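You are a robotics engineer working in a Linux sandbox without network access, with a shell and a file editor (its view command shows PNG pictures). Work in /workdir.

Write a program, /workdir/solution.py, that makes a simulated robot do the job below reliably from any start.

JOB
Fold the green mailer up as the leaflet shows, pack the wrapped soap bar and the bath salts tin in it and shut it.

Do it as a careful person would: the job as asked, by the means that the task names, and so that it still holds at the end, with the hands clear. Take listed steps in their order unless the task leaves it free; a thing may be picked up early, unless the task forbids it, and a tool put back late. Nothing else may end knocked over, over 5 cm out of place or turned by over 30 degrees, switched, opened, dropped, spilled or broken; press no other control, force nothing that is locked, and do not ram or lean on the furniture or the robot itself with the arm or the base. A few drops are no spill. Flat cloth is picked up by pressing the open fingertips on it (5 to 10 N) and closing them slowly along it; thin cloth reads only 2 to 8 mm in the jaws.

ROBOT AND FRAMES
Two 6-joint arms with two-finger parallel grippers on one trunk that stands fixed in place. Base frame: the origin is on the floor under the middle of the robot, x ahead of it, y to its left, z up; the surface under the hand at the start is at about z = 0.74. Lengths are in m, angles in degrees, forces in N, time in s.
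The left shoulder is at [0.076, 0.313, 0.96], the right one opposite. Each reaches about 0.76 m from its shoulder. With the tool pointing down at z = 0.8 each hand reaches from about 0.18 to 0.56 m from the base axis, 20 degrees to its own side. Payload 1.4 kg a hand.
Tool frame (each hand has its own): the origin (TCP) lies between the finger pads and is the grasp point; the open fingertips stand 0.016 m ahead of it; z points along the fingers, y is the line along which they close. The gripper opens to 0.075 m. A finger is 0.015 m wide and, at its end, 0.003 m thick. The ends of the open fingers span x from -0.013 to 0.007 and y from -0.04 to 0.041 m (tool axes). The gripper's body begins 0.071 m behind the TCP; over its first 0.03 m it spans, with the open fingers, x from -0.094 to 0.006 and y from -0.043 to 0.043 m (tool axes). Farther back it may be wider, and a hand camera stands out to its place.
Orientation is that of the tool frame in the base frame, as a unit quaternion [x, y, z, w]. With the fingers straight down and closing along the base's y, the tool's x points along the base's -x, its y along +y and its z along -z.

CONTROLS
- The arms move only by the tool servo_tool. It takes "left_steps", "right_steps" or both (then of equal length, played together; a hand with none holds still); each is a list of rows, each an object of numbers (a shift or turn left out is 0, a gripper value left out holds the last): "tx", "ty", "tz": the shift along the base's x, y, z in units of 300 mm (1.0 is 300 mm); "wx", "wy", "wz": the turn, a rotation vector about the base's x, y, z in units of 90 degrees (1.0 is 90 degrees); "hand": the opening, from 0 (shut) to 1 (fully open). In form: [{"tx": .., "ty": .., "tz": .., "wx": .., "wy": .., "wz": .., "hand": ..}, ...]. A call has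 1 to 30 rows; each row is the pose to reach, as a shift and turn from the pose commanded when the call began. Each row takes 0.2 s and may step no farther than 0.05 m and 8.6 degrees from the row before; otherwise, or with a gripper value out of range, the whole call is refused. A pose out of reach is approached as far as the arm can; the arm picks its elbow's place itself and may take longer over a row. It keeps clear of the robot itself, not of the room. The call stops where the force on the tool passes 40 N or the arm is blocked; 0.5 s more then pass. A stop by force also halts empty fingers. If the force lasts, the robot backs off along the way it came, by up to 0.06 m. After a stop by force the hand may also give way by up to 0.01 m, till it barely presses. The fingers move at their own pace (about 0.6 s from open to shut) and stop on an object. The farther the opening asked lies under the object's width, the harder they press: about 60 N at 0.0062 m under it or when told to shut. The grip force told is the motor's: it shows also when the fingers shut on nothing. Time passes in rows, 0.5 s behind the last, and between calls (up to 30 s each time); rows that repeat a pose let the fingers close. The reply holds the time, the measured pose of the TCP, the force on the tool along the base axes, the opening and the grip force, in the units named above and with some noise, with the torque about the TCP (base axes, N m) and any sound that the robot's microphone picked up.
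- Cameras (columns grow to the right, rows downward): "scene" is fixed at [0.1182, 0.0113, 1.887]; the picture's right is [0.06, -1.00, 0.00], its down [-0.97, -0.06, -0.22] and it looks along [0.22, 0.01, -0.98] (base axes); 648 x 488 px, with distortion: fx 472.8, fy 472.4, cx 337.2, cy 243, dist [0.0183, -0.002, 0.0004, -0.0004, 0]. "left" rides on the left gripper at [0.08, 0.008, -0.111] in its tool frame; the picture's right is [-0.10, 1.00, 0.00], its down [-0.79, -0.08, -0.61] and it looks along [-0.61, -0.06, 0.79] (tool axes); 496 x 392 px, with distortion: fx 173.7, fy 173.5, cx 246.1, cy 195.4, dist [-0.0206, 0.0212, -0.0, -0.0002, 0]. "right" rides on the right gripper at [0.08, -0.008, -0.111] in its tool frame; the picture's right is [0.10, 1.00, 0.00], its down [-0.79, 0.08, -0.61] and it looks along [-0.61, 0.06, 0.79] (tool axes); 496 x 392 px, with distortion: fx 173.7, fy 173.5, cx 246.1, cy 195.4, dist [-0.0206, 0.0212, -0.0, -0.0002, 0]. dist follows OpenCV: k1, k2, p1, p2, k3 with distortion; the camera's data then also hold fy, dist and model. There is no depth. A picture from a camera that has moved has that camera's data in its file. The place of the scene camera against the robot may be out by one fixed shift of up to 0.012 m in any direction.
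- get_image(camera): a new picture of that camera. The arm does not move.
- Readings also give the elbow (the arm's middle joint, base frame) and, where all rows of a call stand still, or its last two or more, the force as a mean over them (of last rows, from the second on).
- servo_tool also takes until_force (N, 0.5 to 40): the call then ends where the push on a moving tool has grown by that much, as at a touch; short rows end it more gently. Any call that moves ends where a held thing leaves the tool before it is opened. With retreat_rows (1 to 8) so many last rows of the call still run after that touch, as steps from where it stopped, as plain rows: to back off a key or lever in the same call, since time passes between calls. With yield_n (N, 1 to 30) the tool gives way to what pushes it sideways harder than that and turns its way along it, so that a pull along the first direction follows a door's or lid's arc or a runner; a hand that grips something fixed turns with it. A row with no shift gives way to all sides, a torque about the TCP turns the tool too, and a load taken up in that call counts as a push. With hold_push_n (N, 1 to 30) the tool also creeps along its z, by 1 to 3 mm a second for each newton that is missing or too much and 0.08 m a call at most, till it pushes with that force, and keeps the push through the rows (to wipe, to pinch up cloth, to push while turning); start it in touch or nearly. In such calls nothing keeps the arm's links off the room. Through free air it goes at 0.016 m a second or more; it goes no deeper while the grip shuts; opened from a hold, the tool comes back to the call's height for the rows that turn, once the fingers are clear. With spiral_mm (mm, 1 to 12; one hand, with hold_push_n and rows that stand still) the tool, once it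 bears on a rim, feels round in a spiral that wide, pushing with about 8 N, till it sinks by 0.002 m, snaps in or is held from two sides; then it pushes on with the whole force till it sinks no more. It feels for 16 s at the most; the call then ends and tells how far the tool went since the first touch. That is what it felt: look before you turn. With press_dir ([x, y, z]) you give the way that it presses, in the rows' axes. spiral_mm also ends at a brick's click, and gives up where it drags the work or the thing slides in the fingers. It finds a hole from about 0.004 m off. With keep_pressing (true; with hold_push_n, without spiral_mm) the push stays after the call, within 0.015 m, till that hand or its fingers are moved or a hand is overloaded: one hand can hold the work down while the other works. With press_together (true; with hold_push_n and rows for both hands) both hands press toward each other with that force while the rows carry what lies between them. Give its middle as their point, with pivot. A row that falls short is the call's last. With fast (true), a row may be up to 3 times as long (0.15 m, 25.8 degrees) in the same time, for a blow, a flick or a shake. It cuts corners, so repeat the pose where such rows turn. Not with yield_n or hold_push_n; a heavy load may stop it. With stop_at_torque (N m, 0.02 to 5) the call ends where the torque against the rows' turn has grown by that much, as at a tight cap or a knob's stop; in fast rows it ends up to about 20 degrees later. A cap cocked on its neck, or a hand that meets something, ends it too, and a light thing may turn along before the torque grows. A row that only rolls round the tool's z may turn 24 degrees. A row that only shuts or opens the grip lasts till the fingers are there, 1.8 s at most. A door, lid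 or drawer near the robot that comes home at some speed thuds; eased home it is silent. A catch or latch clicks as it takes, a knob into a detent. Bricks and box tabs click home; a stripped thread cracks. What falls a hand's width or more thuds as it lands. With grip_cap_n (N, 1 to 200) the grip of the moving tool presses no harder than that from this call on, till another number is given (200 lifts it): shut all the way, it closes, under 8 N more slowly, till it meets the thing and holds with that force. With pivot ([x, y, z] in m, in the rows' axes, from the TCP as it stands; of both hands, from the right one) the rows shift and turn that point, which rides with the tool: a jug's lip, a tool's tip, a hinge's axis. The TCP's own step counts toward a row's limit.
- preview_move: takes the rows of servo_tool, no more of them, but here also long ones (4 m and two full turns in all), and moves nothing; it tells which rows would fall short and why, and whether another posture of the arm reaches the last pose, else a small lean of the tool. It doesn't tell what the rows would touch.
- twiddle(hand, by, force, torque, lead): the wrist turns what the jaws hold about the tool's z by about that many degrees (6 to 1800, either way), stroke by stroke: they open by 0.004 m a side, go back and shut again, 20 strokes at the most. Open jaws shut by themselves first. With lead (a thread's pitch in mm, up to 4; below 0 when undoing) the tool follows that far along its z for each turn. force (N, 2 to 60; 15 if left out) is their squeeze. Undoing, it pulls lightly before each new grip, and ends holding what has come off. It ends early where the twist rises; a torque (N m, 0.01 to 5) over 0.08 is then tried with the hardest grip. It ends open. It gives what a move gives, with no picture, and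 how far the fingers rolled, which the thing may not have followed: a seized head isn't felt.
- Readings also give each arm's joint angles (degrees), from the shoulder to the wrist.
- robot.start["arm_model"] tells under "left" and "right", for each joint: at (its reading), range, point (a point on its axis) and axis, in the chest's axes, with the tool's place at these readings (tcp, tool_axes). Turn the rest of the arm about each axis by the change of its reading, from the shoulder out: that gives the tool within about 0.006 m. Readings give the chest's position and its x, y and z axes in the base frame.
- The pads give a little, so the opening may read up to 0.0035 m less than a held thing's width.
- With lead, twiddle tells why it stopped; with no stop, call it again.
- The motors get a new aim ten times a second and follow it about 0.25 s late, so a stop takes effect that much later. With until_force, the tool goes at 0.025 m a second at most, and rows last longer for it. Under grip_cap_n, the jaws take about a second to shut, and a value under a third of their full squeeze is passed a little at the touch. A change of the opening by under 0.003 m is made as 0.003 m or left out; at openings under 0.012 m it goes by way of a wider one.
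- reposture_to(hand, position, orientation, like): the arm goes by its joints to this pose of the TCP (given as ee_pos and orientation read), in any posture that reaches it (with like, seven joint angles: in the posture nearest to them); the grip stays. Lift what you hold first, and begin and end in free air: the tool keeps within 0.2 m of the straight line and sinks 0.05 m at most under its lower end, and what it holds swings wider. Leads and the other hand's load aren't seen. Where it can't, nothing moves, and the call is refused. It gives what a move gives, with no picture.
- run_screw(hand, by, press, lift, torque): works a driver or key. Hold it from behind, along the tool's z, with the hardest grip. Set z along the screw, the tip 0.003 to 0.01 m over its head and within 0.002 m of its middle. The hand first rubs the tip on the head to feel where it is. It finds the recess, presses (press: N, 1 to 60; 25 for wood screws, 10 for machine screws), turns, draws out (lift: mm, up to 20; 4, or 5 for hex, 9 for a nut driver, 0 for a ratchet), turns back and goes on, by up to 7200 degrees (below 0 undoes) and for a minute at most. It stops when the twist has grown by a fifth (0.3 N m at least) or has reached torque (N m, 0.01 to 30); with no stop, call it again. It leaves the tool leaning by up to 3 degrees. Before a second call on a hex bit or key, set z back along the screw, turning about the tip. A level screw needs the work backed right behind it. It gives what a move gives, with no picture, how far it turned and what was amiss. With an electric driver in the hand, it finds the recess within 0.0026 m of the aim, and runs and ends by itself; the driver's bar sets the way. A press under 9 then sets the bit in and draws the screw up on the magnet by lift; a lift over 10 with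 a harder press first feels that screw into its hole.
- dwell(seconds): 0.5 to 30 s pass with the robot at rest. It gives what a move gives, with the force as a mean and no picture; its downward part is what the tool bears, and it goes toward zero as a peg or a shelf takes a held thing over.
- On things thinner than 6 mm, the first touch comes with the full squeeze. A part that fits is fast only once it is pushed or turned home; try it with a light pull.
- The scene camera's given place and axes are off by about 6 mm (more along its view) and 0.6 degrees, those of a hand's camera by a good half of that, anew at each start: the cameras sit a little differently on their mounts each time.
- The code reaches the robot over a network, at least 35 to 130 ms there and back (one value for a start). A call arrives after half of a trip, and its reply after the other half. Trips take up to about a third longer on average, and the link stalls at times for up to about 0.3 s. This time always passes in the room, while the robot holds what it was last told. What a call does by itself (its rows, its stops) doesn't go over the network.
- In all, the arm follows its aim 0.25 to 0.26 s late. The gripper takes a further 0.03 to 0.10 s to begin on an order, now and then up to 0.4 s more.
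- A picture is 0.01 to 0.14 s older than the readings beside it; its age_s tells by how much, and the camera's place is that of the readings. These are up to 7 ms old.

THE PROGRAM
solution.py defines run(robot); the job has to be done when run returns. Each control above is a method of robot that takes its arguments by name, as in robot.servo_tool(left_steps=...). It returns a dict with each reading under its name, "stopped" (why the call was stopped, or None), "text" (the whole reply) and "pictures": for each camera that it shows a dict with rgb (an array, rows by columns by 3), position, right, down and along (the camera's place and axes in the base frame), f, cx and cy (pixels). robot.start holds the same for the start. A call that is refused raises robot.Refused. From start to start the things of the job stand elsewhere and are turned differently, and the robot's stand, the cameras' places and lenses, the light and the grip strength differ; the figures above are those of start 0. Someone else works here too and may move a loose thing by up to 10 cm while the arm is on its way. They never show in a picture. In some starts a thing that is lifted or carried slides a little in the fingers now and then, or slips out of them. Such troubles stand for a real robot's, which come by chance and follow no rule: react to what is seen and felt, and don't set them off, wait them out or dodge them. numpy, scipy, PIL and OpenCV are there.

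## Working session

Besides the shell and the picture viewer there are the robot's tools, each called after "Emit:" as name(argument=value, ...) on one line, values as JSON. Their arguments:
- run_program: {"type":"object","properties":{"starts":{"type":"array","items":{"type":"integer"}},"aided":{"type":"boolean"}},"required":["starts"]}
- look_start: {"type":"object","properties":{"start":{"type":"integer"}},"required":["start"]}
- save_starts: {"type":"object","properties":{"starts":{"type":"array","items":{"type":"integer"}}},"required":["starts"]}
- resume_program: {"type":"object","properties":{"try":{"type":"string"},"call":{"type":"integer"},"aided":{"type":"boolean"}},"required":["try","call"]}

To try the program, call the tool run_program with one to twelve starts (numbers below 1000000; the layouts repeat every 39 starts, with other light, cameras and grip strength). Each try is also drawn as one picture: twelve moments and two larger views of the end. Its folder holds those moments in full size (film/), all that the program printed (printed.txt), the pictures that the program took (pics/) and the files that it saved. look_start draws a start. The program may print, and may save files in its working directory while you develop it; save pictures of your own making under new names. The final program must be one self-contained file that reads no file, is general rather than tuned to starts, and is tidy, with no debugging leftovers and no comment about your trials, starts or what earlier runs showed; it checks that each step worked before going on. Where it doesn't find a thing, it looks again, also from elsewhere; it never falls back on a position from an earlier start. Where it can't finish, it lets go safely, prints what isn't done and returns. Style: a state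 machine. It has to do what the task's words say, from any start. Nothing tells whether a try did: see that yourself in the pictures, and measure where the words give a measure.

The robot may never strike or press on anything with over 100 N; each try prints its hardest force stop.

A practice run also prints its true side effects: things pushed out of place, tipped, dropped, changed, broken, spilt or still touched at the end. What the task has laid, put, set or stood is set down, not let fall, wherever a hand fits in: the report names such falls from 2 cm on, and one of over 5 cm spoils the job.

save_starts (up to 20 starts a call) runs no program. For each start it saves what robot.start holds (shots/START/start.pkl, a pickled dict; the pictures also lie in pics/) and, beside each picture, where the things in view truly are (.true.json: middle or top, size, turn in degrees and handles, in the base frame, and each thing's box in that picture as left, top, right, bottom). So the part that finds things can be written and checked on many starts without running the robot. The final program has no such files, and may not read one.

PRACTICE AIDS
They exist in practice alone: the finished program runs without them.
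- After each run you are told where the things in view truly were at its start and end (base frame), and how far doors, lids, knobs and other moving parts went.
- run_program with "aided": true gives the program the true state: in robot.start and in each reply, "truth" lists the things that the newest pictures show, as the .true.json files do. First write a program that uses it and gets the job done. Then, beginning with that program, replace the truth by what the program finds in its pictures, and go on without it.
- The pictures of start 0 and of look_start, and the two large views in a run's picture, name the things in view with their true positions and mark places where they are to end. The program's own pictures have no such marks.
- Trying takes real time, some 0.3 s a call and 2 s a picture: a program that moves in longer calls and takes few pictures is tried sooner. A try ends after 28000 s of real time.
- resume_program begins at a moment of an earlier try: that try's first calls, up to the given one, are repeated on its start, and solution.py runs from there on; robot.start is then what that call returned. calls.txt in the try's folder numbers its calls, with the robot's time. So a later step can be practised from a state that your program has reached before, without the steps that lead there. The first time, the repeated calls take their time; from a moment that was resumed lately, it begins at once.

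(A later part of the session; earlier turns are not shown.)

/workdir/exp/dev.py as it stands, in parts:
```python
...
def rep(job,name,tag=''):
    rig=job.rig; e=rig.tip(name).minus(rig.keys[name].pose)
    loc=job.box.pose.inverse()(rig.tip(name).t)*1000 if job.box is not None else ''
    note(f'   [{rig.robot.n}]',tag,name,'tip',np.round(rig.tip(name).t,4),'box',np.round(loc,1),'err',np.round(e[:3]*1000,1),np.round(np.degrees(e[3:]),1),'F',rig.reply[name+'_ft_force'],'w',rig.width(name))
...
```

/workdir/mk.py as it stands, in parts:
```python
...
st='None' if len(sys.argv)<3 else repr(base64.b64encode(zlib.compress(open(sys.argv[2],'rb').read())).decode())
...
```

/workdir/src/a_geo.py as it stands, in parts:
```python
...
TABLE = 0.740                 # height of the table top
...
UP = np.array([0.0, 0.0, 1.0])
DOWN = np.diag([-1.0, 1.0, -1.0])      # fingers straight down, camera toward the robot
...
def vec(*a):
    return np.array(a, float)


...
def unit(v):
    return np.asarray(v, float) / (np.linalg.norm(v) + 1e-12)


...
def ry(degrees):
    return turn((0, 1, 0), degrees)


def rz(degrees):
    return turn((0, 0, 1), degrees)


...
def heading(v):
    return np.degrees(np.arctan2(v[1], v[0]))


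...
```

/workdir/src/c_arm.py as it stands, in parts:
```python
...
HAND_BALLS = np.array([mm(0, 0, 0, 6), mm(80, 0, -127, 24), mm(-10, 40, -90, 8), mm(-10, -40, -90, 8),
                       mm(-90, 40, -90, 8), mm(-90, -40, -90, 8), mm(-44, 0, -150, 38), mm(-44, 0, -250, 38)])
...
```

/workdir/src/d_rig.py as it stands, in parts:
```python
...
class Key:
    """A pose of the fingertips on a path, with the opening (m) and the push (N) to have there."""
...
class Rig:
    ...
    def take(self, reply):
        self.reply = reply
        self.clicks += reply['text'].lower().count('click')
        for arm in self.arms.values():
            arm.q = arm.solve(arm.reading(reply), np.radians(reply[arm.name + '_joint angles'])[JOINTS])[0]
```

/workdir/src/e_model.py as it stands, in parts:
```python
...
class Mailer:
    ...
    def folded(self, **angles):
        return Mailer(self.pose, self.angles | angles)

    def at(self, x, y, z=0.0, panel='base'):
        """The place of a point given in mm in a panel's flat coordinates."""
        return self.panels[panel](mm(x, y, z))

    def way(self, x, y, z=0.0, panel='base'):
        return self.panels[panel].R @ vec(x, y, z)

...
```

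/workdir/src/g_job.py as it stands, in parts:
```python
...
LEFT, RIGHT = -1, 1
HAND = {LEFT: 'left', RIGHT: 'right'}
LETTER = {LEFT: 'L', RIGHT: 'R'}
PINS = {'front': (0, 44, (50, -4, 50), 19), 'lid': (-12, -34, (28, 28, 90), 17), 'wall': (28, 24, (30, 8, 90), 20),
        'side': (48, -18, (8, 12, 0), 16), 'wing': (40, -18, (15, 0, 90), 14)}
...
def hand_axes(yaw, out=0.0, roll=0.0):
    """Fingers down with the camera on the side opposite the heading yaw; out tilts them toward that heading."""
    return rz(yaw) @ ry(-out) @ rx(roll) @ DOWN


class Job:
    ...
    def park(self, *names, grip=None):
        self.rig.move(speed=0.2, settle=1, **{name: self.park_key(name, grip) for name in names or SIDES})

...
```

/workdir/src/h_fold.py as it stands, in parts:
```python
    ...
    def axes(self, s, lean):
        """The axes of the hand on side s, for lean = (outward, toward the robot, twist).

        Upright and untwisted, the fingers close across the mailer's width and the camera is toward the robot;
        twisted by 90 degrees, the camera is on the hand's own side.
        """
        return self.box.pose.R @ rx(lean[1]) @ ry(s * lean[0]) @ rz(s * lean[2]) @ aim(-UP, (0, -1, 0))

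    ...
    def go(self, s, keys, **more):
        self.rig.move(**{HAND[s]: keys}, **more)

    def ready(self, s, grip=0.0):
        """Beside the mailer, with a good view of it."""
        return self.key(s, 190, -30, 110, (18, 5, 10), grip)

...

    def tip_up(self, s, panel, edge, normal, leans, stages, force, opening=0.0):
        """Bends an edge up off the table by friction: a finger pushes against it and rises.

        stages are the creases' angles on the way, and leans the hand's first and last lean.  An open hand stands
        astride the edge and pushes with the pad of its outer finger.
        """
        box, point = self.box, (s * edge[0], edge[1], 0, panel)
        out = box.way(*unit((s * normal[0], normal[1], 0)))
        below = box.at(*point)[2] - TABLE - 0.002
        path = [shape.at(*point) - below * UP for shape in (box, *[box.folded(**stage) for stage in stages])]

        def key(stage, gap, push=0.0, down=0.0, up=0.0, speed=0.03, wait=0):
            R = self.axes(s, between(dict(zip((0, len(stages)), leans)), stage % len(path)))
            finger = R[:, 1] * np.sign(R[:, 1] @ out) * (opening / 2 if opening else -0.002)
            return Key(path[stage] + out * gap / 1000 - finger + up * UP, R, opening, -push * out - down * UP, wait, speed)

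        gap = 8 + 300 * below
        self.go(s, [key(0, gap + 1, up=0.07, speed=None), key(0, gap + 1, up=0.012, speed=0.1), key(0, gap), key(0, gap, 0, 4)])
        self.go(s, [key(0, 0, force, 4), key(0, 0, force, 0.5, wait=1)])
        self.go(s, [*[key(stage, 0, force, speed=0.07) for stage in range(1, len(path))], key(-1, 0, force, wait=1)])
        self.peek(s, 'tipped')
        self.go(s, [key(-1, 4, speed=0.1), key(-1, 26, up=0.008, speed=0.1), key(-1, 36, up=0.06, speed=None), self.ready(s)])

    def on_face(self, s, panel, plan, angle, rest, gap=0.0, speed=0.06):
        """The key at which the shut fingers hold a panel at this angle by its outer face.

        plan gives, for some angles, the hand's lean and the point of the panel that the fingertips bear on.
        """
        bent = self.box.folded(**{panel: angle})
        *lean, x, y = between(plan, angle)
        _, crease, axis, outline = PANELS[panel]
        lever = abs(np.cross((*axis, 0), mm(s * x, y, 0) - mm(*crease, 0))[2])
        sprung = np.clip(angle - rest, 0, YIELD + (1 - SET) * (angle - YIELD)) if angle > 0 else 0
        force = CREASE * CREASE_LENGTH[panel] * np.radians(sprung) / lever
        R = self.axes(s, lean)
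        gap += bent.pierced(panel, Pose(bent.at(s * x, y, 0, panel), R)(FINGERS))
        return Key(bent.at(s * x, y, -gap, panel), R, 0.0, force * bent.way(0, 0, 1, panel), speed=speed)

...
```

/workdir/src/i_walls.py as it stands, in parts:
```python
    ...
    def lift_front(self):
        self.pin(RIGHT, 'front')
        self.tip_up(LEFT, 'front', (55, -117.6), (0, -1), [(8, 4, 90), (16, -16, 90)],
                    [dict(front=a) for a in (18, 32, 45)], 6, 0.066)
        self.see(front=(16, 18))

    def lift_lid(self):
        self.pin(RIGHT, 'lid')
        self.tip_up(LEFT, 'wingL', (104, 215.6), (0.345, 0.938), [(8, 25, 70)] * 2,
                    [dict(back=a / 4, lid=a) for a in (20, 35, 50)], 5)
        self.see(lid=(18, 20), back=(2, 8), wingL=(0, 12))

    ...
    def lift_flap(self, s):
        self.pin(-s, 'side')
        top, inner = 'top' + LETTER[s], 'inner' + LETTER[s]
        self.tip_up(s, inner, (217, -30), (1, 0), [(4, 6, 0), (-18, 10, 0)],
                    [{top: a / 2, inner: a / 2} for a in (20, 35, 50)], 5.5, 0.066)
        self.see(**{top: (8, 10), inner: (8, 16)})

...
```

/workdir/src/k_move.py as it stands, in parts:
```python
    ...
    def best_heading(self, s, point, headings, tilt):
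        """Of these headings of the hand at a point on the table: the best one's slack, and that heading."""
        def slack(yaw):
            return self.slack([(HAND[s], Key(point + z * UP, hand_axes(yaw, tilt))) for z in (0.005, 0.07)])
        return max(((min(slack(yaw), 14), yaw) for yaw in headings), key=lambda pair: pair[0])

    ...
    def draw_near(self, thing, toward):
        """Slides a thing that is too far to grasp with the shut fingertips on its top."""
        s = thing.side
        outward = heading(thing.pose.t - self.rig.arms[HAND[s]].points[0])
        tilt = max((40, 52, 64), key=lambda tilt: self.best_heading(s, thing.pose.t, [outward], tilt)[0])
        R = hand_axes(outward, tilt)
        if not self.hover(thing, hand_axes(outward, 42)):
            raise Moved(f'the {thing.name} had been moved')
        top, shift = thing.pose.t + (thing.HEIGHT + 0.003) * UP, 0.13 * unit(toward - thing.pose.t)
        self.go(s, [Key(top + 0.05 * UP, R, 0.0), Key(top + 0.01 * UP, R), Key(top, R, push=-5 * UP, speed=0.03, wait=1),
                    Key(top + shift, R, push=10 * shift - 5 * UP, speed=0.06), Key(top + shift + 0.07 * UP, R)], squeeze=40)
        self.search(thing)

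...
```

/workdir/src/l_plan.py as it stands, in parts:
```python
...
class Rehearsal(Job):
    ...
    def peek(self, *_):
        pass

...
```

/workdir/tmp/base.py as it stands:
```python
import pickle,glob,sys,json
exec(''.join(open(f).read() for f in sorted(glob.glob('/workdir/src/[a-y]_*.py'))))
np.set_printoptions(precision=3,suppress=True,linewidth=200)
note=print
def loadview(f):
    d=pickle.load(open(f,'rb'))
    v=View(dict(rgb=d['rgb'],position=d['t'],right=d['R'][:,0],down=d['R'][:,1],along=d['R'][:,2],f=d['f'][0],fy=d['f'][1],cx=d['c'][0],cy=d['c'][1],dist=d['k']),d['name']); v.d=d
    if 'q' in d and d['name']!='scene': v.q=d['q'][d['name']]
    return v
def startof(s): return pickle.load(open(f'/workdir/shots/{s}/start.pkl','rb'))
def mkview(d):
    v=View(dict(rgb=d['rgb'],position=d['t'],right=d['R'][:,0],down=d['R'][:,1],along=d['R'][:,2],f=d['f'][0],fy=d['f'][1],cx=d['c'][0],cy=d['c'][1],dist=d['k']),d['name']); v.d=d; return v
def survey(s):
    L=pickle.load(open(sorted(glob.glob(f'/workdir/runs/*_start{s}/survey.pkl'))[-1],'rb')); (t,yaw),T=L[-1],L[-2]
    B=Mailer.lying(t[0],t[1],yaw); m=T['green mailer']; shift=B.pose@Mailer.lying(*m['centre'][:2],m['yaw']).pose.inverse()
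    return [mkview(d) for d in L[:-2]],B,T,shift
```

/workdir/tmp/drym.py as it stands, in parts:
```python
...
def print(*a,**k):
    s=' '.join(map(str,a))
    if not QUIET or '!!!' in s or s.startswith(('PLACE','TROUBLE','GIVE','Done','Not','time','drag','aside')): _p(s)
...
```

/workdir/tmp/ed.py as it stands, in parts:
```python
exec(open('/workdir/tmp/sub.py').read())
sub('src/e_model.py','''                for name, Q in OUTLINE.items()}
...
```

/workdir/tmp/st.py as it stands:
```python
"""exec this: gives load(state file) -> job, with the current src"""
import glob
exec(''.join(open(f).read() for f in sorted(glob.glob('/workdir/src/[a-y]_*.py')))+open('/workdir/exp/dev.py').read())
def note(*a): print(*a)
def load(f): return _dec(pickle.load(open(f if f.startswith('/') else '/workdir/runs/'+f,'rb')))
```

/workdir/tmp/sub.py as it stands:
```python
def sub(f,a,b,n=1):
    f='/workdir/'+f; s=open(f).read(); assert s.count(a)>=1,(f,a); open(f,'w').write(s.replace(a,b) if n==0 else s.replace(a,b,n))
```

```bash
cd /workdir && ./lg 230
```

```text
== /workdir/runs/092_start5
[84] SEE 0.88 0.3s at [0.368 0.012] -89.6 off [0.2 0.1 0. ] err [ 0.5  2.6 -0. ] tilt 0 
((8, 4, 90), (10, -1, 90)) 66 F 6 down 4 hold 0.5 [9.9 3.  3.7] [-3.5  3.5  4.6] [-42.5  20.6   7.1] {'front': 1.1} [0.38, 0.004, 0.741] -92.0
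((8, 4, 90), (8, 4, 90)) 66 F 6 down 4 hold 0.5 [10.3  2.8  3.6] [-3.6  3.7  4.7] [-5.9 10.1  4.7] {'front': 6.4} [0.381, 0.004, 0.741] -92.0
((10, 5, 90), (10, 5, 90)) 70 F 5.5 down 4 hold 0.5 [9.8 3.3 4.7] [-2.8  4.   5.7] [-5.1 12.2  5.7] {'front': 6.7} [0.381, 0.004, 0.741] -92.0
((5, 8, 90), (5, 8, 90)) 45 F 5.5 down 4 hold 0.5 [9.4 3.2 7.7] [-3.1  4.1  8.8] [-4.2 12.9  8.8] {'front': 7.4} [0.381, 0.004, 0.741] -93.0
((5, 8, 90), (5, 3, 90)) 45 F 5.5 down 4 hold 0.5 [10.7  3.   7.6] [-2.3  4.1  8.5] [-3.8 14.4  4.2] {'front': 9.7} [0.382, 0.004, 0.741] -93.0
((5, 8, 90), (5, 13, 90)) 45 F 5.5 down 4 hold 0.5 [10.4  3.   7.9] [-2.3  4.5  8.6] [-26.6  21.2  18.7] {'front': 0.3} [0.382, 0.004, 0.741] -93.0
((5, 8, 90), (5, 8, 90)) 66 F 6 down 4 hold 0.5 [10.8  2.9  7.6] [-2.8  4.1  8.5] [-4.9 11.4  8.6] {'front': 6.5} [0.382, 0.004, 0.741] -93.0
((5, 8, 90), (5, 8, 90)) 66 F 6 down 7 hold 3 [10.6  2.4  7.6] [-2.3  3.5  8.2] [-4.8 11.6  8.5] {'front': 6.4} [0.382, 0.004, 0.741] -93.0
((5, 8, 90), (5, 3, 90)) 66 F 6 down 7 hold 3 [11.7  3.   7.3] [-2.2  3.5  8.8] [-4.3 13.8  4.7] {'front': 9.8} [0.382, 0.004, 0.741] -93.0
SAVED call 130 t=185.5 end
```

```bash
cd /workdir && ./lg 200 zzz 13 >/dev/null; cat runs/091_start13/log.txt | grep -v "stops so far\|^calibrated\|^ \[\|^ *-\?[0-9]" | cut -c1-190 | head -50; for s in 1 19 26; do grep "SEE\|PLACE\|TROUBLE\|hover" runs/091_start$s/log.txt | cut -c1-130 | head -16; done
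```

```text
search [ 0.455 -0.075  0.741] -55.999999999944 0.8292330503463745
blank [ 0.4721 -0.0688  0.741 ] -56.45430459552577 scene [-0.0217  0.0084 -0.0034 -0.0035 -0.0195 -0.0127]
table near 0.255 far [0.7  0.69 0.69 0.68 0.9  0.9  0.9  0.9  0.9  0.9  0.9  0.9  0.9  0.85 0.84 0.86 0.84]
shift [-0.0043  0.0028  0.      0.      0.     -0.0098]
   soap [0.73   0.0815 0.74  ] err [-4.6 -1.1]
   tin [ 0.5725 -0.3575  0.74  ] err [-0.7  2.4]
SAVED call 37 t=44.1 surveyed
hover soap 0.71 [-0.0045  0.0015  0.      0.      0.      0.    ]
hover soap 0.61 [-0.0105  0.0045  0.      0.      0.      0.0524]
hover soap 0.73 [-0.009   0.0045  0.      0.      0.      0.0524]
hover soap 0.63 [-0.009   0.0045  0.      0.      0.      0.0524]
TROUBLE the soap stays in the way
[72] SEE 0.91 0.3s at [ 0.397 -0.003] -46.8 off [-74.6  65.7   9.7] err [ 1.7 -2.  -0. ] tilt 0 
hover soap 0.61 [-0.0105  0.0045  0.      0.      0.      0.0524]
hover soap 0.55 [-0.009   0.0045  0.      0.      0.      0.0524]
TROUBLE the left hand cannot reach [0.687 0.13  0.889]
[93] SEE 0.90 0.3s at [ 0.396 -0.   ] -46.8 off [-1.2  2.8 -0.1] err [ 0.5  0.8 -0.3] tilt 0 
hover soap 0.61 [-0.006   0.0045  0.      0.      0.      0.    ]
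hover soap 0.72 [-0.009   0.0045  0.      0.      0.      0.0524]
hover soap 0.73 [-0.009   0.0045  0.      0.      0.      0.0524]
hover soap 0.73 [-0.0105  0.006   0.      0.      0.      0.0524]
TROUBLE the soap stays in the way
[134] SEE 0.91 0.2s at [ 0.398 -0.003] -46.8 off [ 1.2 -2.8  0. ] err [ 1.8 -2.  -0.1] tilt 0 
hover soap 0.73 [-0.0075  0.003   0.      0.      0.      0.0524]
hover soap 0.73 [-0.0105  0.006   0.      0.      0.      0.0524]
   TEXT 149 stopped in row 10 (left hand): the force on the tool passed its limit at 40 N (the readings are from after the stop); the commanded pose is now the measured one
TROUBLE a move was stopped: stopped in row 10 (left hand): the force on the tool passed its limit at 40 N (the readings are from after the stop); the commanded pose is now the measured one
[160] SEE 0.92 0.2s at [ 0.397 -0.003] -46.8 off [-0.1  0.   0. ] err [ 1.7 -2.  -0.1] tilt 0 
hover soap 0.73 [-0.009   0.0045  0.      0.      0.      0.0524]
hover soap 0.73 [-0.0105  0.006   0.      0.      0.      0.0524]
hover soap 0.72 [-0.009   0.0045  0.      0.      0.      0.0524]
hover soap 0.73 [-0.009   0.0045  0.      0.      0.      0.0524]
TROUBLE the soap stays in the way
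[201] SEE 0.90 0.2s at [ 0.397 -0.003] -46.8 off [-0.2  0.1  0. ] err [ 1.5 -1.8 -0.1] tilt 0 
hover soap 0.72 [-0.0105  0.006   0.      0.      0.      0.0524]
   TEXT 210 stopped in row 14 (left hand): the force on the tool passed its limit at 40 N (the readings are from after the stop); the commanded pose is now the measured one
TROUBLE a move was stopped: stopped in row 14 (left hand): the force on the tool passed its limit at 40 N (the readings are from after the stop); the commanded pose is now the measured one
[221] SEE 0.91 0.3s at [ 0.398 -0.003] -46.8 off [ 0.3 -0.   0. ] err [ 1.8 -1.9 -0. ] tilt 0 
hover soap 0.73 [-0.009   0.0045  0.      0.      0.      0.0524]
hover soap 0.73 [-0.009   0.0045  0.      0.      0.      0.0524]
hover soap 0.73 [-0.0075  0.0045  0.      0.      0.      0.0524]
hover soap 0.73 [-0.009   0.0045  0.      0.      0.      0.0524]
TROUBLE the soap stays in the way
[262] SEE 0.92 0.2s at [ 0.397 -0.003] -46.8 off [-0.   0.3 -0. ] err [ 1.8 -1.5 -0. ] tilt 0 
hover soap 0.73 [-0.009   0.0045  0.      0.      0.      0.0524]
hover soap 0.73 [-0.009   0.0045  0.      0.      0.      0.    ]
   TEXT 277 stopped in row 15 (left hand): the force on the tool passed its limit at 40 N (the readings are from after the stop); the commanded pose is now the measured one
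TROUBLE a move was stopped: stopped in row 15 (left hand): the force on the tool passed its limit at 40 N (the readings are from after the stop); the commanded pose is now the measured one
[288] SEE 0.91 0.2s at [ 0.398 -0.003] -46.8 off [ 0.3 -0.1  0. ] err [ 2.  -1.6 -0. ] tilt 0 
hover soap 0.73 [-0.009   0.0045  0.      0.      0.      0.0524]
hover soap 0.8 [-0.0045  0.      0.      0.      0.      0.    ]
TROUBLE the soap is not in the fingers
[52] SEE 0.95 0.2s at [ 0.45  -0.068] -70.7 off [ 2.6 -1.3  0. ] err [ 2.6 -1.3  0. ] tilt 0 
hover soap 0.79 [-0.006   0.      0.      0.      0.      0.0524]
hover soap 0.78 [-0.006   0.0015  0.      0.      0.     -0.0349]
hover tin 0.76 [-0.0015 -0.0045  0.      0.      0.      0.    ]
hover tin 0.79 [-0.0015  0.003   0.      0.      0.      0.    ]
[81] SEE 0.95 0.3s at [ 0.45  -0.068] -70.6 off [ 0.2 -0.1  0. ] err [ 2.8 -1.4  0. ] tilt 0 
PLACE [ 0.44  -0.025  0.741] -73.999999999926 cramped True gap 0.045004563514216764
[88] SEE 0.97 0.2s at [ 0.44  -0.035] -73.2 off [  0.1 -10.    0.8] err [ 1.4 -1.5  0.3] tilt 0 
[92] SEE 0.97 0.3s at [ 0.44  -0.035] -73.2 off [-0.2 -0.2  0. ] err [ 1.2 -1.7  0.3] tilt 0 
[96] SEE 0.93 0.2s at [ 0.44  -0.035] -73.2 off [0.  0.3 0. ] err [ 1.3 -1.4  0.4] tilt 0 
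TROUBLE a move was stopped: out of reach
[107] SEE 0.97 0.3s at [ 0.441 -0.035] -73.2 off [ 0.6 -0.2 -0. ] err [ 1.9 -1.6  0.3] tilt 0 
[117] SEE 0.90 0.3s at [ 0.441 -0.035] -73.2 off [ 0.1 -0.2  0. ] err [ 2.  -1.8  0.4] tilt 0 
TROUBLE a move was stopped: out of reach
hover soap 0.78 [ 0.      0.0015  0.      0.      0.     -0.0524]
hover soap 0.79 [-0.003  -0.0015  0.      0.      0.      0.0175]
hover tin 0.79 [-0.0015  0.      0.      0.      0.      0.    ]
hover tin 0.77 [-0.0075  0.0015  0.      0.      0.      0.    ]
[60] SEE 0.95 0.2s at [0.268 0.104] -77.1 off [ 0.7  0.3 -0. ] err [ 0.7  0.3 -0. ] tilt 0 
PLACE [0.38  0.075 0.741] -73.999999999926 cramped True gap 0.11596562802556118
[67] SEE 0.96 0.3s at [0.365 0.08 ] -75.7 off [-14.5   5.4  -1.7] err [-0.2  0.4 -0.4] tilt 0 
[71] SEE 0.97 0.3s at [0.366 0.081] -75.7 off [ 0.2  0.4 -0. ] err [-0.   0.8 -0.5] tilt 0 
[75] SEE 0.93 0.2s at [0.366 0.081] -75.7 off [ 0.5 -0.2  0. ] err [ 0.5  0.6 -0.4] tilt 0 
[86] SEE 0.96 0.9s at [0.371 0.082] -78.0 off [ 4.9  1.3 -2.3] err [0.4 0.8 0.1] tilt 0 front*=0(-0)
[97] SEE 0.96 0.8s at [0.376 0.083] -80.1 off [ 4.6  1.1 -2.1] err [1.  0.9 0. ] tilt 0 front*=0(-0)
[108] SEE 0.96 0.7s at [0.379 0.084] -82.1 off [ 3.6  1.2 -2. ] err [0.6 0.  0.1] tilt 0 front*=1(-0)
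[119] SEE 0.95 0.9s at [0.383 0.085] -83.6 off [ 3.4  0.7 -1.5] err [ 1.   0.7 -0.5] tilt 0 front*=1(-0)
[130] SEE 0.95 1.0s at [0.386 0.086] -85.1 off [ 3.2  0.6 -1.6] err [ 0.2  0.3 -0. ] tilt 0 front*=1(-0)
hover soap 0.78 [0.0015 0.003  0.     0.     0.     0.    ]
TROUBLE a move was stopped: stopped in row 10 (left hand): the held thing left the tool; the commanded pose is now the measured on
[53] SEE 0.96 0.3s at [ 0.393 -0.009] 45.1 off [ 1.  -0.9 -0.1] err [ 1.  -0.9 -0.1] tilt 0 
hover soap 0.8 [-0.0015  0.0015  0.      0.      0.      0.    ]
hover soap 0.79 [-0.006   0.      0.      0.      0.      0.0175]
hover tin 0.78 [-0.006  -0.0015  0.      0.      0.      0.    ]
hover tin 0.78 [-0.0015  0.0045  0.      0.      0.      0.    ]
[82] SEE 0.97 0.2s at [ 0.393 -0.009] 45.1 off [-0. -0.  0.] err [ 1.  -0.9 -0.1] tilt 0 
PLACE [0.38  0.    0.741] -85.99999999991401 cramped True gap 0.38934365882191246
[91] SEE 0.89 0.4s at [ 0.391 -0.009] 18.9 off [ 1.6 -2.2  3.8] err [ 0.8  0.1 -0.2] tilt 0 
[100] SEE 0.89 0.3s at [ 0.391 -0.009] -4.0 off [ 3.  -2.6  7.1] err [-0.5 -0.8 -0.1] tilt 0 
[109] SEE 0.90 0.4s at [ 0.391 -0.01 ] -28.9 off [ 4.4 -4.1  5. ] err [-0.1 -0.4 -0.1] tilt 0 
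[118] SEE 0.92 0.3s at [ 0.387 -0.009] -54.9 off [ 1.5 -3.8  4. ] err [ 0.4  0.  -0.1] tilt 0 
[126] SEE 0.97 0.3s at [ 0.382 -0.004] -78.0 off [ 1.7 -3.8  6.9] err [ 1.5 -0.5 -0.1] tilt 0 
[134] SEE 0.95 0.3s at [ 0.38  -0.001] -83.2 off [ 0.4 -1.1  2.8] err [ 0.9 -0.5 -0.2] tilt 0 
[138] SEE 0.94 0.3s at [ 0.38  -0.001] -83.1 off [-0.1 -0.2  0.1] err [ 0.8 -0.7 -0.2] tilt 0 
```

View /workdir/runs/091_start13/film.png

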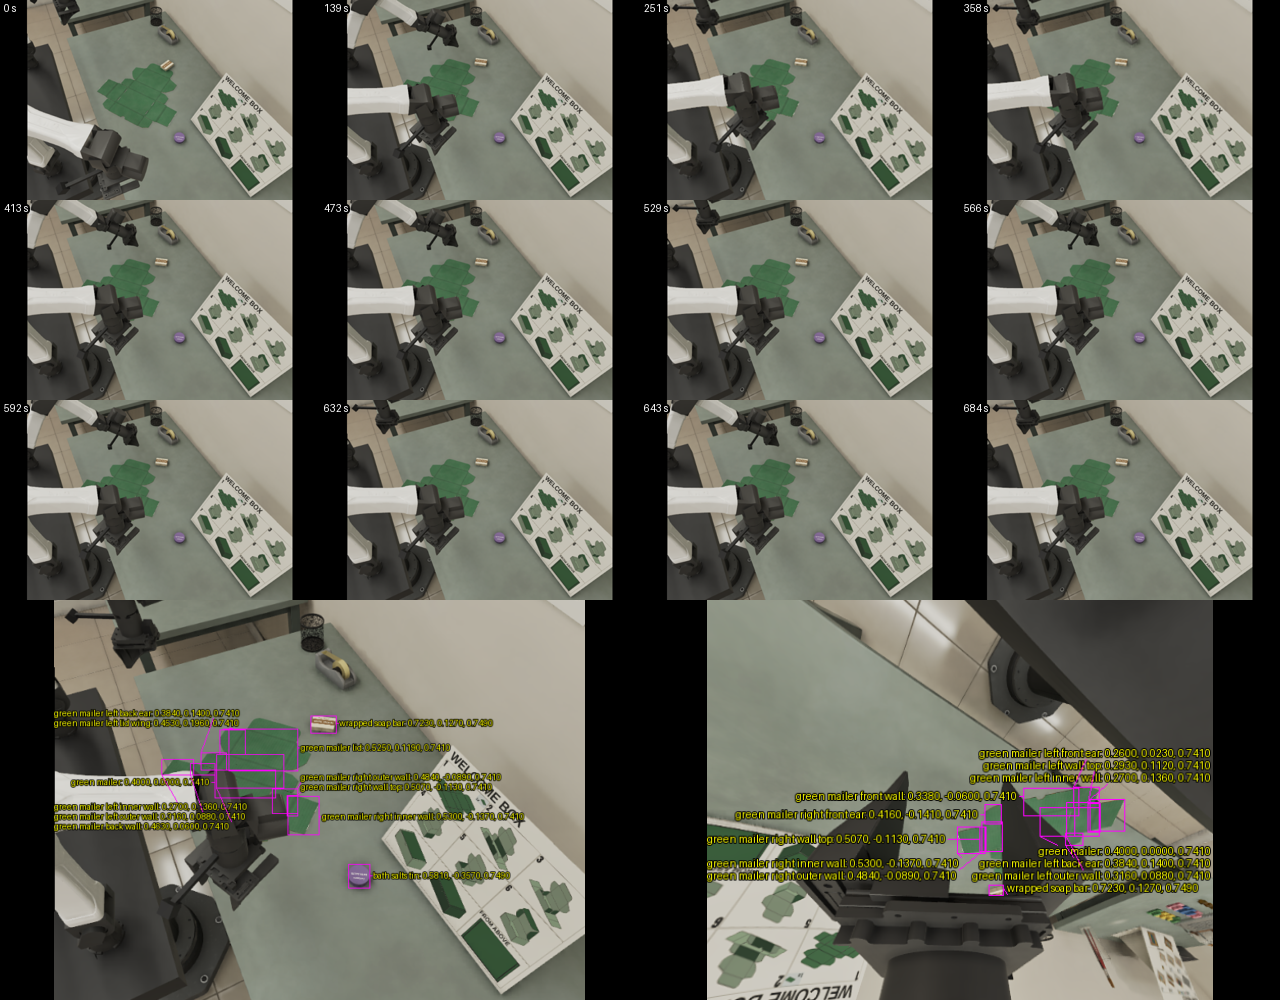

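```bash
cd /workdir && grep -B3 -A1 "TEXT" runs/091_start1/log.txt | grep -v "stops so far" | cut -c1-260 | head -24; cat > tmp/q.py <<'EOF'
exec(open('/workdir/tmp/st.py').read())
job=load('091_start13/state_37.pkl'); job.table.far[:]=1.2
for s,p in ((LEFT,(0.738,0.087)),(LEFT,(0.706,-0.015)),(LEFT,(0.76,0.1)),(RIGHT,(0.666,-0.1)),(RIGHT,(0.72,-0.1))):
  top=vec(*p,TABLE+0.02); outward = heading(top - job.rig.arms[HAND[s]].points[0]); print(p)
  for tilt in (40,46,52,58,64):
    row=[]
    for tw in (0,45,-45,90,-90):
        R=rz(outward)@ry(-tilt)@rz(tw)@DOWN; k=Key(top,R)
        clear=(k.pose(HAND_BALLS[1:,:3])[:,2]-HAND_BALLS[1:,3]).min()-TABLE
        row.append((round(job.slack([(HAND[s],k),(HAND[s],Key(top+0.05*UP,R))])),round(clear*1000)))
    print('  ',tilt,row)
EOF
python3 tmp/q.py
```

```text
STEP lift the front wall 1
SAVED call 92 t=125.9 
[96] SEE 0.93 0.2s at [ 0.44  -0.035] -73.2 off [0.  0.3 0. ] err [ 1.3 -1.4  0.4] tilt 0 
   TEXT 97 left hand out of reach, approached as far as the arm can: row 12 (row 12: the arm would meet the other arm; short by 0.005 m and 2.0 degrees)
TROUBLE a move was stopped: out of reach
--
STEP lift the front wall 2
SAVED call 113 t=150.4 
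[117] SEE 0.90 0.3s at [ 0.441 -0.035] -73.2 off [ 0.1 -0.2  0. ] err [ 2.  -1.8  0.4] tilt 0 
   TEXT 118 left hand out of reach, approached as far as the arm can: row 13 (row 13: the arm would meet the other arm; short by 0.004 m and 0.0 degrees)
TROUBLE a move was stopped: out of reach
--
STEP lift the front wall 3
SAVED call 134 t=176.7 
[138] SEE 0.89 0.2s at [ 0.441 -0.035] -73.2 off [ 0.  -0.1  0. ] err [ 2.2 -1.8  0.3] tilt 0 
   TEXT 139 left hand out of reach, approached as far as the arm can: row 13 (row 13: the arm would meet the other arm; short by 0.004 m and 0.0 degrees)
TROUBLE a move was stopped: out of reach
--
STEP lift the front wall 4
SAVED call 155 t=203.0 
[159] SEE 0.89 0.2s at [ 0.441 -0.036] -73.2 off [ 0.4 -0.6  0.1] err [ 2.3 -2.   0.3] tilt 0 
   TEXT 160 left hand out of reach, approached as far as the arm can: row 13 (row 13: the arm would meet the other arm; short by 0.004 m and 0.0 degrees)
TROUBLE a move was stopped: out of reach
--
(0.738, 0.087)
   40 [(-90, 42), (-90, 57), (-90, 57), (-90, 55), (-90, 55)]
   46 [(-90, 27), (-90, 44), (-90, 44), (9, 46), (9, 46)]
   52 [(-90, 11), (9, 30), (9, 30), (15, 36), (15, 36)]
   58 [(14, -5), (15, 15), (15, 15), (19, 26), (19, 26)]
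   64 [(18, -20), (19, 1), (19, 1), (21, 16), (21, 16)]
(0.706, -0.015)
   40 [(-90, 42), (-90, 57), (-90, 57), (-90, 55), (-90, 55)]
   46 [(-90, 27), (-90, 44), (-90, 44), (-90, 46), (-3, 46)]
   52 [(-90, 11), (-90, 30), (-90, 30), (13, 36), (13, 36)]
   58 [(11, -5), (13, 15), (13, 15), (17, 26), (17, 26)]
   64 [(16, -20), (17, 1), (17, 1), (19, 16), (19, 16)]
(0.76, 0.1)
   40 [(-90, 42), (-90, 57), (-90, 57), (-90, 55), (-90, 55)]
   46 [(-90, 27), (-90, 44), (-90, 44), (-90, 46), (-90, 46)]
   52 [(-90, 11), (-90, 30), (-90, 30), (9, 36), (9, 36)]
   58 [(5, -5), (9, 15), (9, 15), (14, 26), (14, 26)]
   64 [(13, -20), (14, 1), (14, 1), (17, 16), (17, 16)]
(0.666, -0.1)
   40 [(15, 42), (18, 57), (18, 57), (23, 55), (23, 55)]
   46 [(21, 27), (23, 44), (23, 44), (27, 46), (27, 46)]
   52 [(26, 11), (27, 30), (27, 30), (28, 36), (30, 36)]
   58 [(29, -5), (30, 15), (30, 15), (28, 26), (32, 26)]
   64 [(31, -20), (32, 1), (32, 1), (28, 16), (33, 16)]
(0.72, -0.1)
   40 [(-90, 42), (-90, 57), (-90, 57), (9, 55), (9, 55)]
   46 [(-90, 27), (8, 44), (8, 44), (17, 46), (17, 46)]
   52 [(14, 11), (16, 30), (16, 30), (21, 36), (21, 36)]
   58 [(19, -5), (21, 15), (21, 15), (23, 26), (23, 26)]
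   64 [(23, -20), (23, 1), (23, 1), (25, 16), (25, 16)]
```

```bash
cd /workdir && grep -h "out of reach, app" runs/*/log.txt | sed 's/.*TEXT [0-9]* //' | cut -c1-260 | sort | uniq -c | sort -rn | head -12; cat tmp/plan.py | head -30
```

```text
      3 left hand out of reach, approached as far as the arm can: row 13 (row 13: the arm would meet the other arm; short by 0.004 m and 0.0 degrees)
      3 left hand out of reach, approached as far as the arm can: row 1 (row 1: the arm would meet the robot's body; short by 0.021 m and 1.0 degrees)
      3 left hand out of reach, approached as far as the arm can: row 1 (row 1: the arm would meet the robot's body; short by 0.009 m and 2.0 degrees)
      2 right hand out of reach, approached as far as the arm can: row 1 (row 1: the arm would meet the other arm; short by 0.01 m and 7.0 degrees)
      2 left hand out of reach, approached as far as the arm can: row 7 (row 7: the arm would meet the robot's body; short by 0.006 m and 0.0 degrees)
      2 left hand out of reach, approached as far as the arm can: row 21 (row 21: the arm would meet the robot's body; short by 0.008 m and 0.0 degrees)
      2 left hand out of reach, approached as far as the arm can: row 1 (row 1: the arm would meet the robot's body; short by 0.011 m and 2.0 degrees)
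      2 left hand out of reach, approached as far as the arm can: row 1 (row 1: the arm would meet the robot's body; short by 0.008 m and 1.0 degrees)
      1 right hand out of reach, approached as far as the arm can: row 6 (row 6: the arm would meet the other arm; short by 0.004 m and 0.0 degrees)
      1 right hand out of reach, approached as far as the arm can: row 2 (row 2: the arm would meet the other arm; short by 0.002 m and 3.0 degrees)
      1 right hand out of reach, approached as far as the arm can: row 15 (row 15: the arm would meet the robot's body; short by 0.023 m and 5.0 degrees)
      1 right hand out of reach, approached as far as the arm can: row 1 (row 1: the arm would meet the other arm; short by 0.027 m and 5.0 degrees)
exec(open('/workdir/tmp/base.py').read())
import itertools
from scipy.spatial import cKDTree
START=startof(8)
ARMS={n:Arm(n,START) for n in SIDES}
HAND={-1:'left',1:'right'}
_cl={}
def cloud(opening=0.0):
    k=round(opening*1000)
    if k in _cl: return _cl[k]
    P=[]; g=k/2
    for z in np.r_[0:24:3,24:72:4]:
        x0=np.interp(z,[0,20,40,52,62,72],[-7,-26,-47,-64,-94,-94]); th=np.interp(z,[0,20,40,55,72],[2.5,8,15,24,24])
        for s in (-1,1):
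            for x in np.linspace(x0,6,max(3,int((6-x0)/5))): P+=[(x,s*(g+th),-z)]+([(x,s*g,-z)] if k>4 else [])
            for y in np.linspace(0,th,max(2,int(th/5))): P+=[(x0,s*(g+y),-z),(6,s*(g+y),-z)]
    for z in (72,80,88,97):
        w=max(44,g+24) if z<81 else 44
        for x in np.linspace(-94,6,18): P+=[(x,w,-z),(x,-w,-z)]
        for y in np.linspace(-w,w,16): P+=[(-94,y,-z),(6,y,-z)]
    for x in np.linspace(-94,6,12):
        for y in np.linspace(-44,44,10): P+=[(x,y,-72)]
    for z in range(100,230,8):
        r=30 if z<160 else 40
        for a in range(0,360,20): P.append((-44+r*cos(a),r*sin(a),-z))
    for z in (105,112,120):
        for y in (-20,-10,0,10,20): P.append((-94,y,-z))
    for x in range(-14,70,6): P.append((x,0,-133))
    for d in itertools.product((-1,0,1),repeat=3):
        if any(d): P.append(tuple(vec(82,0,-131)+17*unit(d)))
```

```bash
cd /workdir && cat > tmp/ed1.py <<'EOF'
exec(open('/workdir/tmp/sub.py').read())
s=open('/workdir/src/h_fold.py').read()
a=s.index("    def tip_up("); b=s.index("    def on_face(")
s=s[:a]+'''    def tip_up(self, s, panel, edge, normal, stages, force, opening=0.0):
        """Bends an edge up off the table by friction: a finger pushes against it and rises.

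        stages are the creases' angles and the hand's lean along the way, from the start on.  An open hand stands
        astride the edge and pushes with the pad of its outer finger; the lean keeps the other one off the board.
        """
        box, point = self.box, (s * edge[0], edge[1], 0, panel)
        out = box.way(*unit((s * normal[0], normal[1], 0)))
        below = box.at(*point)[2] - TABLE - 0.002

        def key(stage, gap, push=0.0, down=0.0, up=0.0, speed=0.03, wait=0):
            angles, lean = stages[stage]
            R = self.axes(s, lean)
            finger = R[:, 1] * np.sign(R[:, 1] @ out) * (opening / 2 if opening else -0.002)
            return Key(box.folded(**angles).at(*point) + out * gap / 1000 - finger + (up - below) * UP, R, opening,
                       -push * out - down * UP, wait, speed)

        gap = 8 + 300 * below
        self.go(s, [key(0, gap + 1, up=0.07, speed=None), key(0, gap + 1, up=0.012, speed=0.1), key(0, gap), key(0, gap, 0, 4)])
        self.go(s, [key(0, 0, force, 4), key(0, 0, force, 0.5, wait=1)])
        self.go(s, [*[key(stage, 0, force, speed=0.07) for stage in range(1, len(stages))], key(-1, 0, force, wait=1)])
        self.peek(s, 'tipped')
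        self.go(s, [key(-1, 4, speed=0.1), key(-1, 26, up=0.008, speed=0.1), key(-1, 36, up=0.06, speed=None), self.ready(s)])

'''+s[b:]
open('/workdir/src/h_fold.py','w').write(s)
sub('src/i_walls.py', """(0, -1), [(8, 4, 90), (16, -16, 90)],
                    [dict(front=a) for a in (18, 32, 45)], 6, 0.066)""", """(0, -1),
                    [({}, (7, 7, 90)), *[(dict(front=a), (out, tilt, 90)) for a, out, tilt in
                                         ((15, 7, 3), (30, 11, -7), (45, 15, -16))]], 6, 0.066)""")
sub('src/i_walls.py', """(0.345, 0.938), [(8, 25, 70)] * 2,
                    [dict(back=a / 4, lid=a) for a in (20, 35, 50)], 5)""", """(0.345, 0.938),
                    [(dict(back=a / 4, lid=a) if a else {}, (8, 25, 70)) for a in (0, 20, 35, 50)], 5)""")
sub('src/i_walls.py', """(1, 0), [(4, 6, 0), (-18, 10, 0)],
                    [{top: a / 2, inner: a / 2} for a in (20, 35, 50)], 5.5, 0.066)""", """(1, 0),
                    [({}, (7, 6, 0)), *[({top: a / 2, inner: a / 2}, (tilt, front, 0)) for a, tilt, front in
                                        ((15, 3, 6), (32, -8, 8), (50, -18, 10))]], 6, 0.066)""")
sub('src/k_move.py', """        tilt = max((40, 52, 64), key=lambda tilt: self.best_heading(s, thing.pose.t, [outward], tilt)[0])
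        R = hand_axes(outward, tilt)
""", """        for tilt in (44, 52, 60):
            R = hand_axes(outward, tilt) @ rz(-s * 90)
            if self.slack([(HAND[s], Key(thing.pose.t + z * UP, R)) for z in (0.02, 0.07)]) > 10:
                break
""")
sub('src/g_job.py', "'front': (0, 44, (50, -4, 50), 19)", "'front': (14, 44, (54, -4, 50), 19)")
EOF
python3 tmp/ed1.py; cat > exp/e75.py <<'EOF'
def main(job):
    rig=job.rig; r=rig.robot; arm=rig.arms['left']
    job.park('left'); p0=np.array(rig.reply['left_ee_pos']); note('p0',p0,'ordered',arm.ordered.t)
    rep_=r.servo_tool(left_steps=[dict(ty=0.14*k) for k in range(1,11)]+[dict(ty=1.4)]*2); note('far',rep_['left_ee_pos'])
    rep_=r.servo_tool(left_steps=[dict(ty=-0.14*k) for k in range(1,11)]+[dict(ty=-1.4)]*2); note('back',rep_['left_ee_pos'])
    rep_=r.reposture_to(hand='left',position=[float(x) for x in arm.ordered.t],orientation=[float(x) for x in Rotation.from_matrix(arm.ordered.R).as_quat()],like=rep_['left_joint angles']); note('reposture',rep_['left_ee_pos'],rep_['clock'],rep_['text'][:600])
    rig.take(rep_); job.go(LEFT,job.ready(LEFT)); rep(job,'left'); job.park('left'); rep(job,'left'); job.go(LEFT,job.ready(LEFT)); rep(job,'left')
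    job.lift_front()
    job.lift_flap(RIGHT); job.lift_flap(LEFT); job.lift_lid()
EOF
./mk.py exp/e75.py runs/091_start5/state_80.pkl; python3 - <<'EOF'
exec(open('/workdir/tmp/st.py').read())
for s in (LEFT,RIGHT): print(s,(hand_axes(0,50) @ rz(-s * 90))[:,0])
EOF
```

```text
-1 [-0.  1. -0.]
1 [-0. -1. -0.]
```

Emit:
resume_program(try="091_start5", call=80, aided=true)

```text
start 5: the program ran to its end; ended at 242 s after 70 calls; force stops 0; side effects: pillow box is still touched; picture: runs/093_start5/film.png
truly, at the start (base frame, m): green mailer middle [0.339, 0.135, 0.741], turned -120.0 degrees; wrapped soap bar middle [0.478, 0.261, 0.751], turned 83.0 degrees; green mailer inside top [0.343, 0.133, 0.742], turned -120.0 degrees; bath salts tin middle [0.578, -0.073, 0.749], turned -6.0 degrees; green mailer left front ear middle [0.321, 0.276, 0.741], turned to -0.0 degrees (shut 90.0, open 0.0); green mailer front wall middle [0.264, 0.178, 0.741], turned to -0.0 degrees (shut 90.0, open 0.0); green mailer left outer wall middle [0.4, 0.241, 0.741], turned to -0.0 degrees (shut 90.0, open 0.0); green mailer left wall top middle [0.416, 0.27, 0.741], turned to 0.0 degrees (shut 90.0, open 0.0); green mailer left inner wall middle [0.433, 0.298, 0.741], turned to -0.0 degrees (shut 90.0, open 0.0); green mailer left back ear middle [0.47, 0.191, 0.741], turned to 0.0 degrees (shut 90.0, open 0.0); green mailer back wall middle [0.415, 0.092, 0.741], turned to 0.0 degrees (shut 90.0, open 0.0); green mailer right front ear middle [0.209, 0.079, 0.741], turned to -0.0 degrees (shut 90.0, open 0.0); green mailer right outer wall middle [0.279, 0.029, 0.741], turned to -0.0 degrees (shut 90.0, open 0.0); leaflet middle [0.626,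 -0.365, 0.873], turned -77.0 degrees; green mailer right wall top middle [0.262, 0.0, 0.741], turned to -0.0 degrees (shut 90.0, open 0.0); green mailer left lid wing middle [0.543, 0.14, 0.741], turned to 0.0 degrees (shut 90.0, open 0.0)
truly, at the end (base frame, m): green mailer middle [0.381, 0.005, 0.741], turned -92.0 degrees; wrapped soap bar middle [0.518, 0.454, 0.749], turned 4.0 degrees; green mailer inside top [0.385, 0.005, 0.742], turned -92.0 degrees; bath salts tin middle [0.366, -0.472, 0.749], turned -10.0 degrees; green mailer front wall middle [0.294, 0.008, 0.741], turned to 0.1 degrees (shut 90.0, open 0.0); green mailer right front ear middle [0.291, -0.105, 0.741], turned to 0.0 degrees (shut 90.0, open 0.0); green mailer left front ear middle [0.299, 0.121, 0.741], turned to 0.0 degrees (shut 90.0, open 0.0); green mailer back wall middle [0.468, 0.002, 0.741], turned to -0.0 degrees (shut 90.0, open 0.0); green mailer right outer wall middle [0.376, -0.117, 0.741], turned to 0.1 degrees (shut 90.0, open 0.0); green mailer left inner wall middle [0.387, 0.193, 0.741], turned to -0.4 degrees (shut 90.0, open 0.0); green mailer left outer wall middle [0.385, 0.127, 0.741], turned to 0.5 degrees (shut 90.0, open 0.0); green mailer left wall top middle [0.386, 0.16, 0.742], turned to -0.4 degrees (shut 90.0, open 0.0); green mailer right wall top middle [0.375, -0.15, 0.741], turned to -1.5 degrees (shut 90.0, open 0.0); green mailer right back ear middle [0.462, -0.111, 0.741], turned to 0.1 degrees (shut 90.0, open 0.0); green mailer left back ear middle [0.47, 0.115, 0.741], turned to 0.0 degrees (shut 90.0, open 0.0); green mailer right inner wall middle [0.374, -0.183, 0.745], turned to 9.0 degrees (shut 90.0, open 0.0)
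truly, parts that move: green mailer left front ear turns from 90 (shut) to 0 (open) degrees: -0 at the start, -0 to -0 on the way, 0 at the end; green mailer front wall turns from 90 (shut) to 0 (open) degrees: -0 at the start, -0 to 0.1 on the way, 0.1 at the end; green mailer left outer wall turns from 90 (shut) to 0 (open) degrees: -0 at the start, -0 to 0.6 on the way, 0.5 at the end; green mailer left wall top turns from 90 (shut) to 0 (open) degrees: 0 at the start, -0.4 to 0 on the way, -0.4 at the end; green mailer left inner wall turns from 90 (shut) to 0 (open) degrees: -0 at the start, -0.4 to 0.1 on the way, -0.4 at the end; green mailer left back ear turns from 90 (shut) to 0 (open) degrees: 0 at the start, 0 to 0.1 on the way, 0 at the end; green mailer back wall turns from 90 (shut) to 0 (open) degrees: 0 at the start, 0 to 0 on the way, -0 at the end; green mailer right front ear turns from 90 (shut) to 0 (open) degrees: -0 at the start, -0 to -0 on the way, 0 at the end
```

```bash
cd /workdir && ./lg 260
```

```text
== /workdir/runs/093_start5
p0 [0.287  0.3574 0.969 ] ordered [0.2878 0.3618 0.9762]
   TEXT 82 left hand out of reach, approached as far as the arm can: row 9 (row 9: joint 4 at its end (1 is at the shoulder); short by 0.029 m and 0.0 degrees)
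far [0.2898, 0.7184, 0.9804]
back [0.2903, 0.2895, 0.9751]
reposture [0.288, 0.3613, 0.9759] 130.1 clock: 130.1
left_ee_pos: [0.288, 0.3613, 0.9759]
left_orientation: [0.205, 0.978, 0.04, 0.027]
left_ft_force: [2.7, -0.6, 0.6]
left_torque: [0.07, 0.02, 0.05]
left_width: 0.0
left_gripper_force: 14.3
left_joint angles: [-7.2, -4.1, 0.0, 109.3, 70.4, 93.3, -31.1]
left_elbow: [0.0611, 0.2999, 1.223]
right_ee_pos: [0.3455, -0.1884, 0.8654]
right_orientation: [-0.11, 0.979, 0.159, 0.068]
right_ft_force: [4.4, 1.5, -0.5]
right_torque: [-0.09, 0.02, 0.04]
right_width: 0.0
right_gripper_force: 0.3
right_joint angles: [11.9, 13.4, 0.0, 117.4, 39.3, 72.7, 0.7]
right_elbow: [0.1401, -0.2828, 1.2171]
ch
   [85]  left tip [0.3361 0.2028 0.8483] box [-190.6  -30.4  107.3] err [-0.4  0.6 -2.7] [ 0.3  0.1 -0.1] F [1.0, 0.7, 1.8] w 0.0
   [86]  left tip [0.2715 0.359  0.9513] box [-347.3  -93.8  210.3] err [ 1.5 -1.   1.3] [-0.2 -0.1  0.6] F [0.3, -1.1, -1.1] w 0.0
   [87]  left tip [0.337  0.2041 0.851 ] box [-192.   -29.4  110. ] err [ 0.5  2.  -0. ] [0.1 0.1 0. ] F [0.4, 1.8, 1.6] w 0.0
[91] SEE 0.85 0.3s at [0.368 0.012] -89.6 off [ 0.1 -0.3 -0. ] err [ 0.4  2.2 -0.1] tilt 0 
[95]   . tipped M [0.38, 0.004, 0.741] yaw -92.0 tilt 0 
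   [95]  left tip [0.3452 0.0567 0.78  ] box [-44.8 -22.5  39. ] err [45.4 -9.9  3.5] [-2.2 -9.8  0.1] F [-4.2, 3.2, 0.7] w 0.066
[102] SEE 0.87 0.6s at [0.37  0.013] -90.6 off [ 2.1  0.6 -1. ] err [0.5 2.7 0. ] tilt 0 front*=-1(-1)
[107] SEE 0.86 0.3s at [0.37  0.012] -90.5 off [-0.4 -0.8  0. ] err [ 1.1  1.9 -0. ] tilt 0 front=1(+1)
[111]   . tipped M [0.379, 0.004, 0.741] yaw -92.0 tilt 0 topR=-2 innerR=9
   [111]  right tip [ 0.3517 -0.1176  0.7807] box [129.7 -16.8  39.7] err [11.7 34.2  1.2] [ 6.9 -2.6  0. ] F [-2.9, -2.2, 2.1] w 0.0664
[118] SEE 0.90 0.7s at [0.37  0.012] -90.6 off [ 0.5  0.  -0. ] err [ 1.6  2.  -0. ] tilt 0 front=0(-0) topR*=4(+5) innerR*=3(-6)
[123] SEE 0.84 0.3s at [0.37  0.012] -90.5 off [-0.5  0.   0. ] err [ 1.  2. -0.] tilt 0 front=0(+0) topR=4(+6) innerR=4(-5)
[127]   . tipped M [0.379, 0.004, 0.741] yaw -92.0 tilt 0 topR=-2 innerR=9 outerL=1
   [127]  left tip [0.356  0.1412 0.7795] box [-129.1  -14.8   38.5] err [ 13.1 -35.   -0. ] [-7.8 -2.9 -0.3] F [-2.8, 3.3, 0.9] w 0.0656
[134] SEE 0.86 0.8s at [0.37  0.012] -90.6 off [ 0.3  0.3 -0.1] err [ 1.4  2.3 -0. ] tilt 0 front=-1(-1) topR=4(+5) innerR=4(-5) topL*=-2(-2) innerL*=2(+3)
[139] SEE 0.91 0.3s at [0.371 0.013] -90.7 off [ 1.1  0.9 -0.1] err [ 1.5  2.2 -0. ] tilt 0 front=-0(-0) topR=4(+5) innerR=4(-5) topL=-2(-2) innerL=2(+3)
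[143]   . tipped M [0.38, 0.005, 0.741] yaw -92.0 tilt 0 topR=-2 outerL=0
   [143]  left tip [0.5071 0.1091 0.8269] box [-97.5 134.9  85.9] err [-28.5  -6.9 -15.8] [-0.2  6.3 -1.2] F [6.3, -2.6, -1.4] w 0.0
[150] SEE 0.90 1.1s at [0.371 0.013] -90.6 off [-0.4 -0.   0. ] err [ 0.1  2.1 -0.1] tilt 0 front=-1(-1) back*=-1(-1) lid*=1 topR=3(+4) innerR=4(-5) topL=-3(-3) innerL=2(+2) wingL*=0
SAVED call 150 t=241.7 end
```

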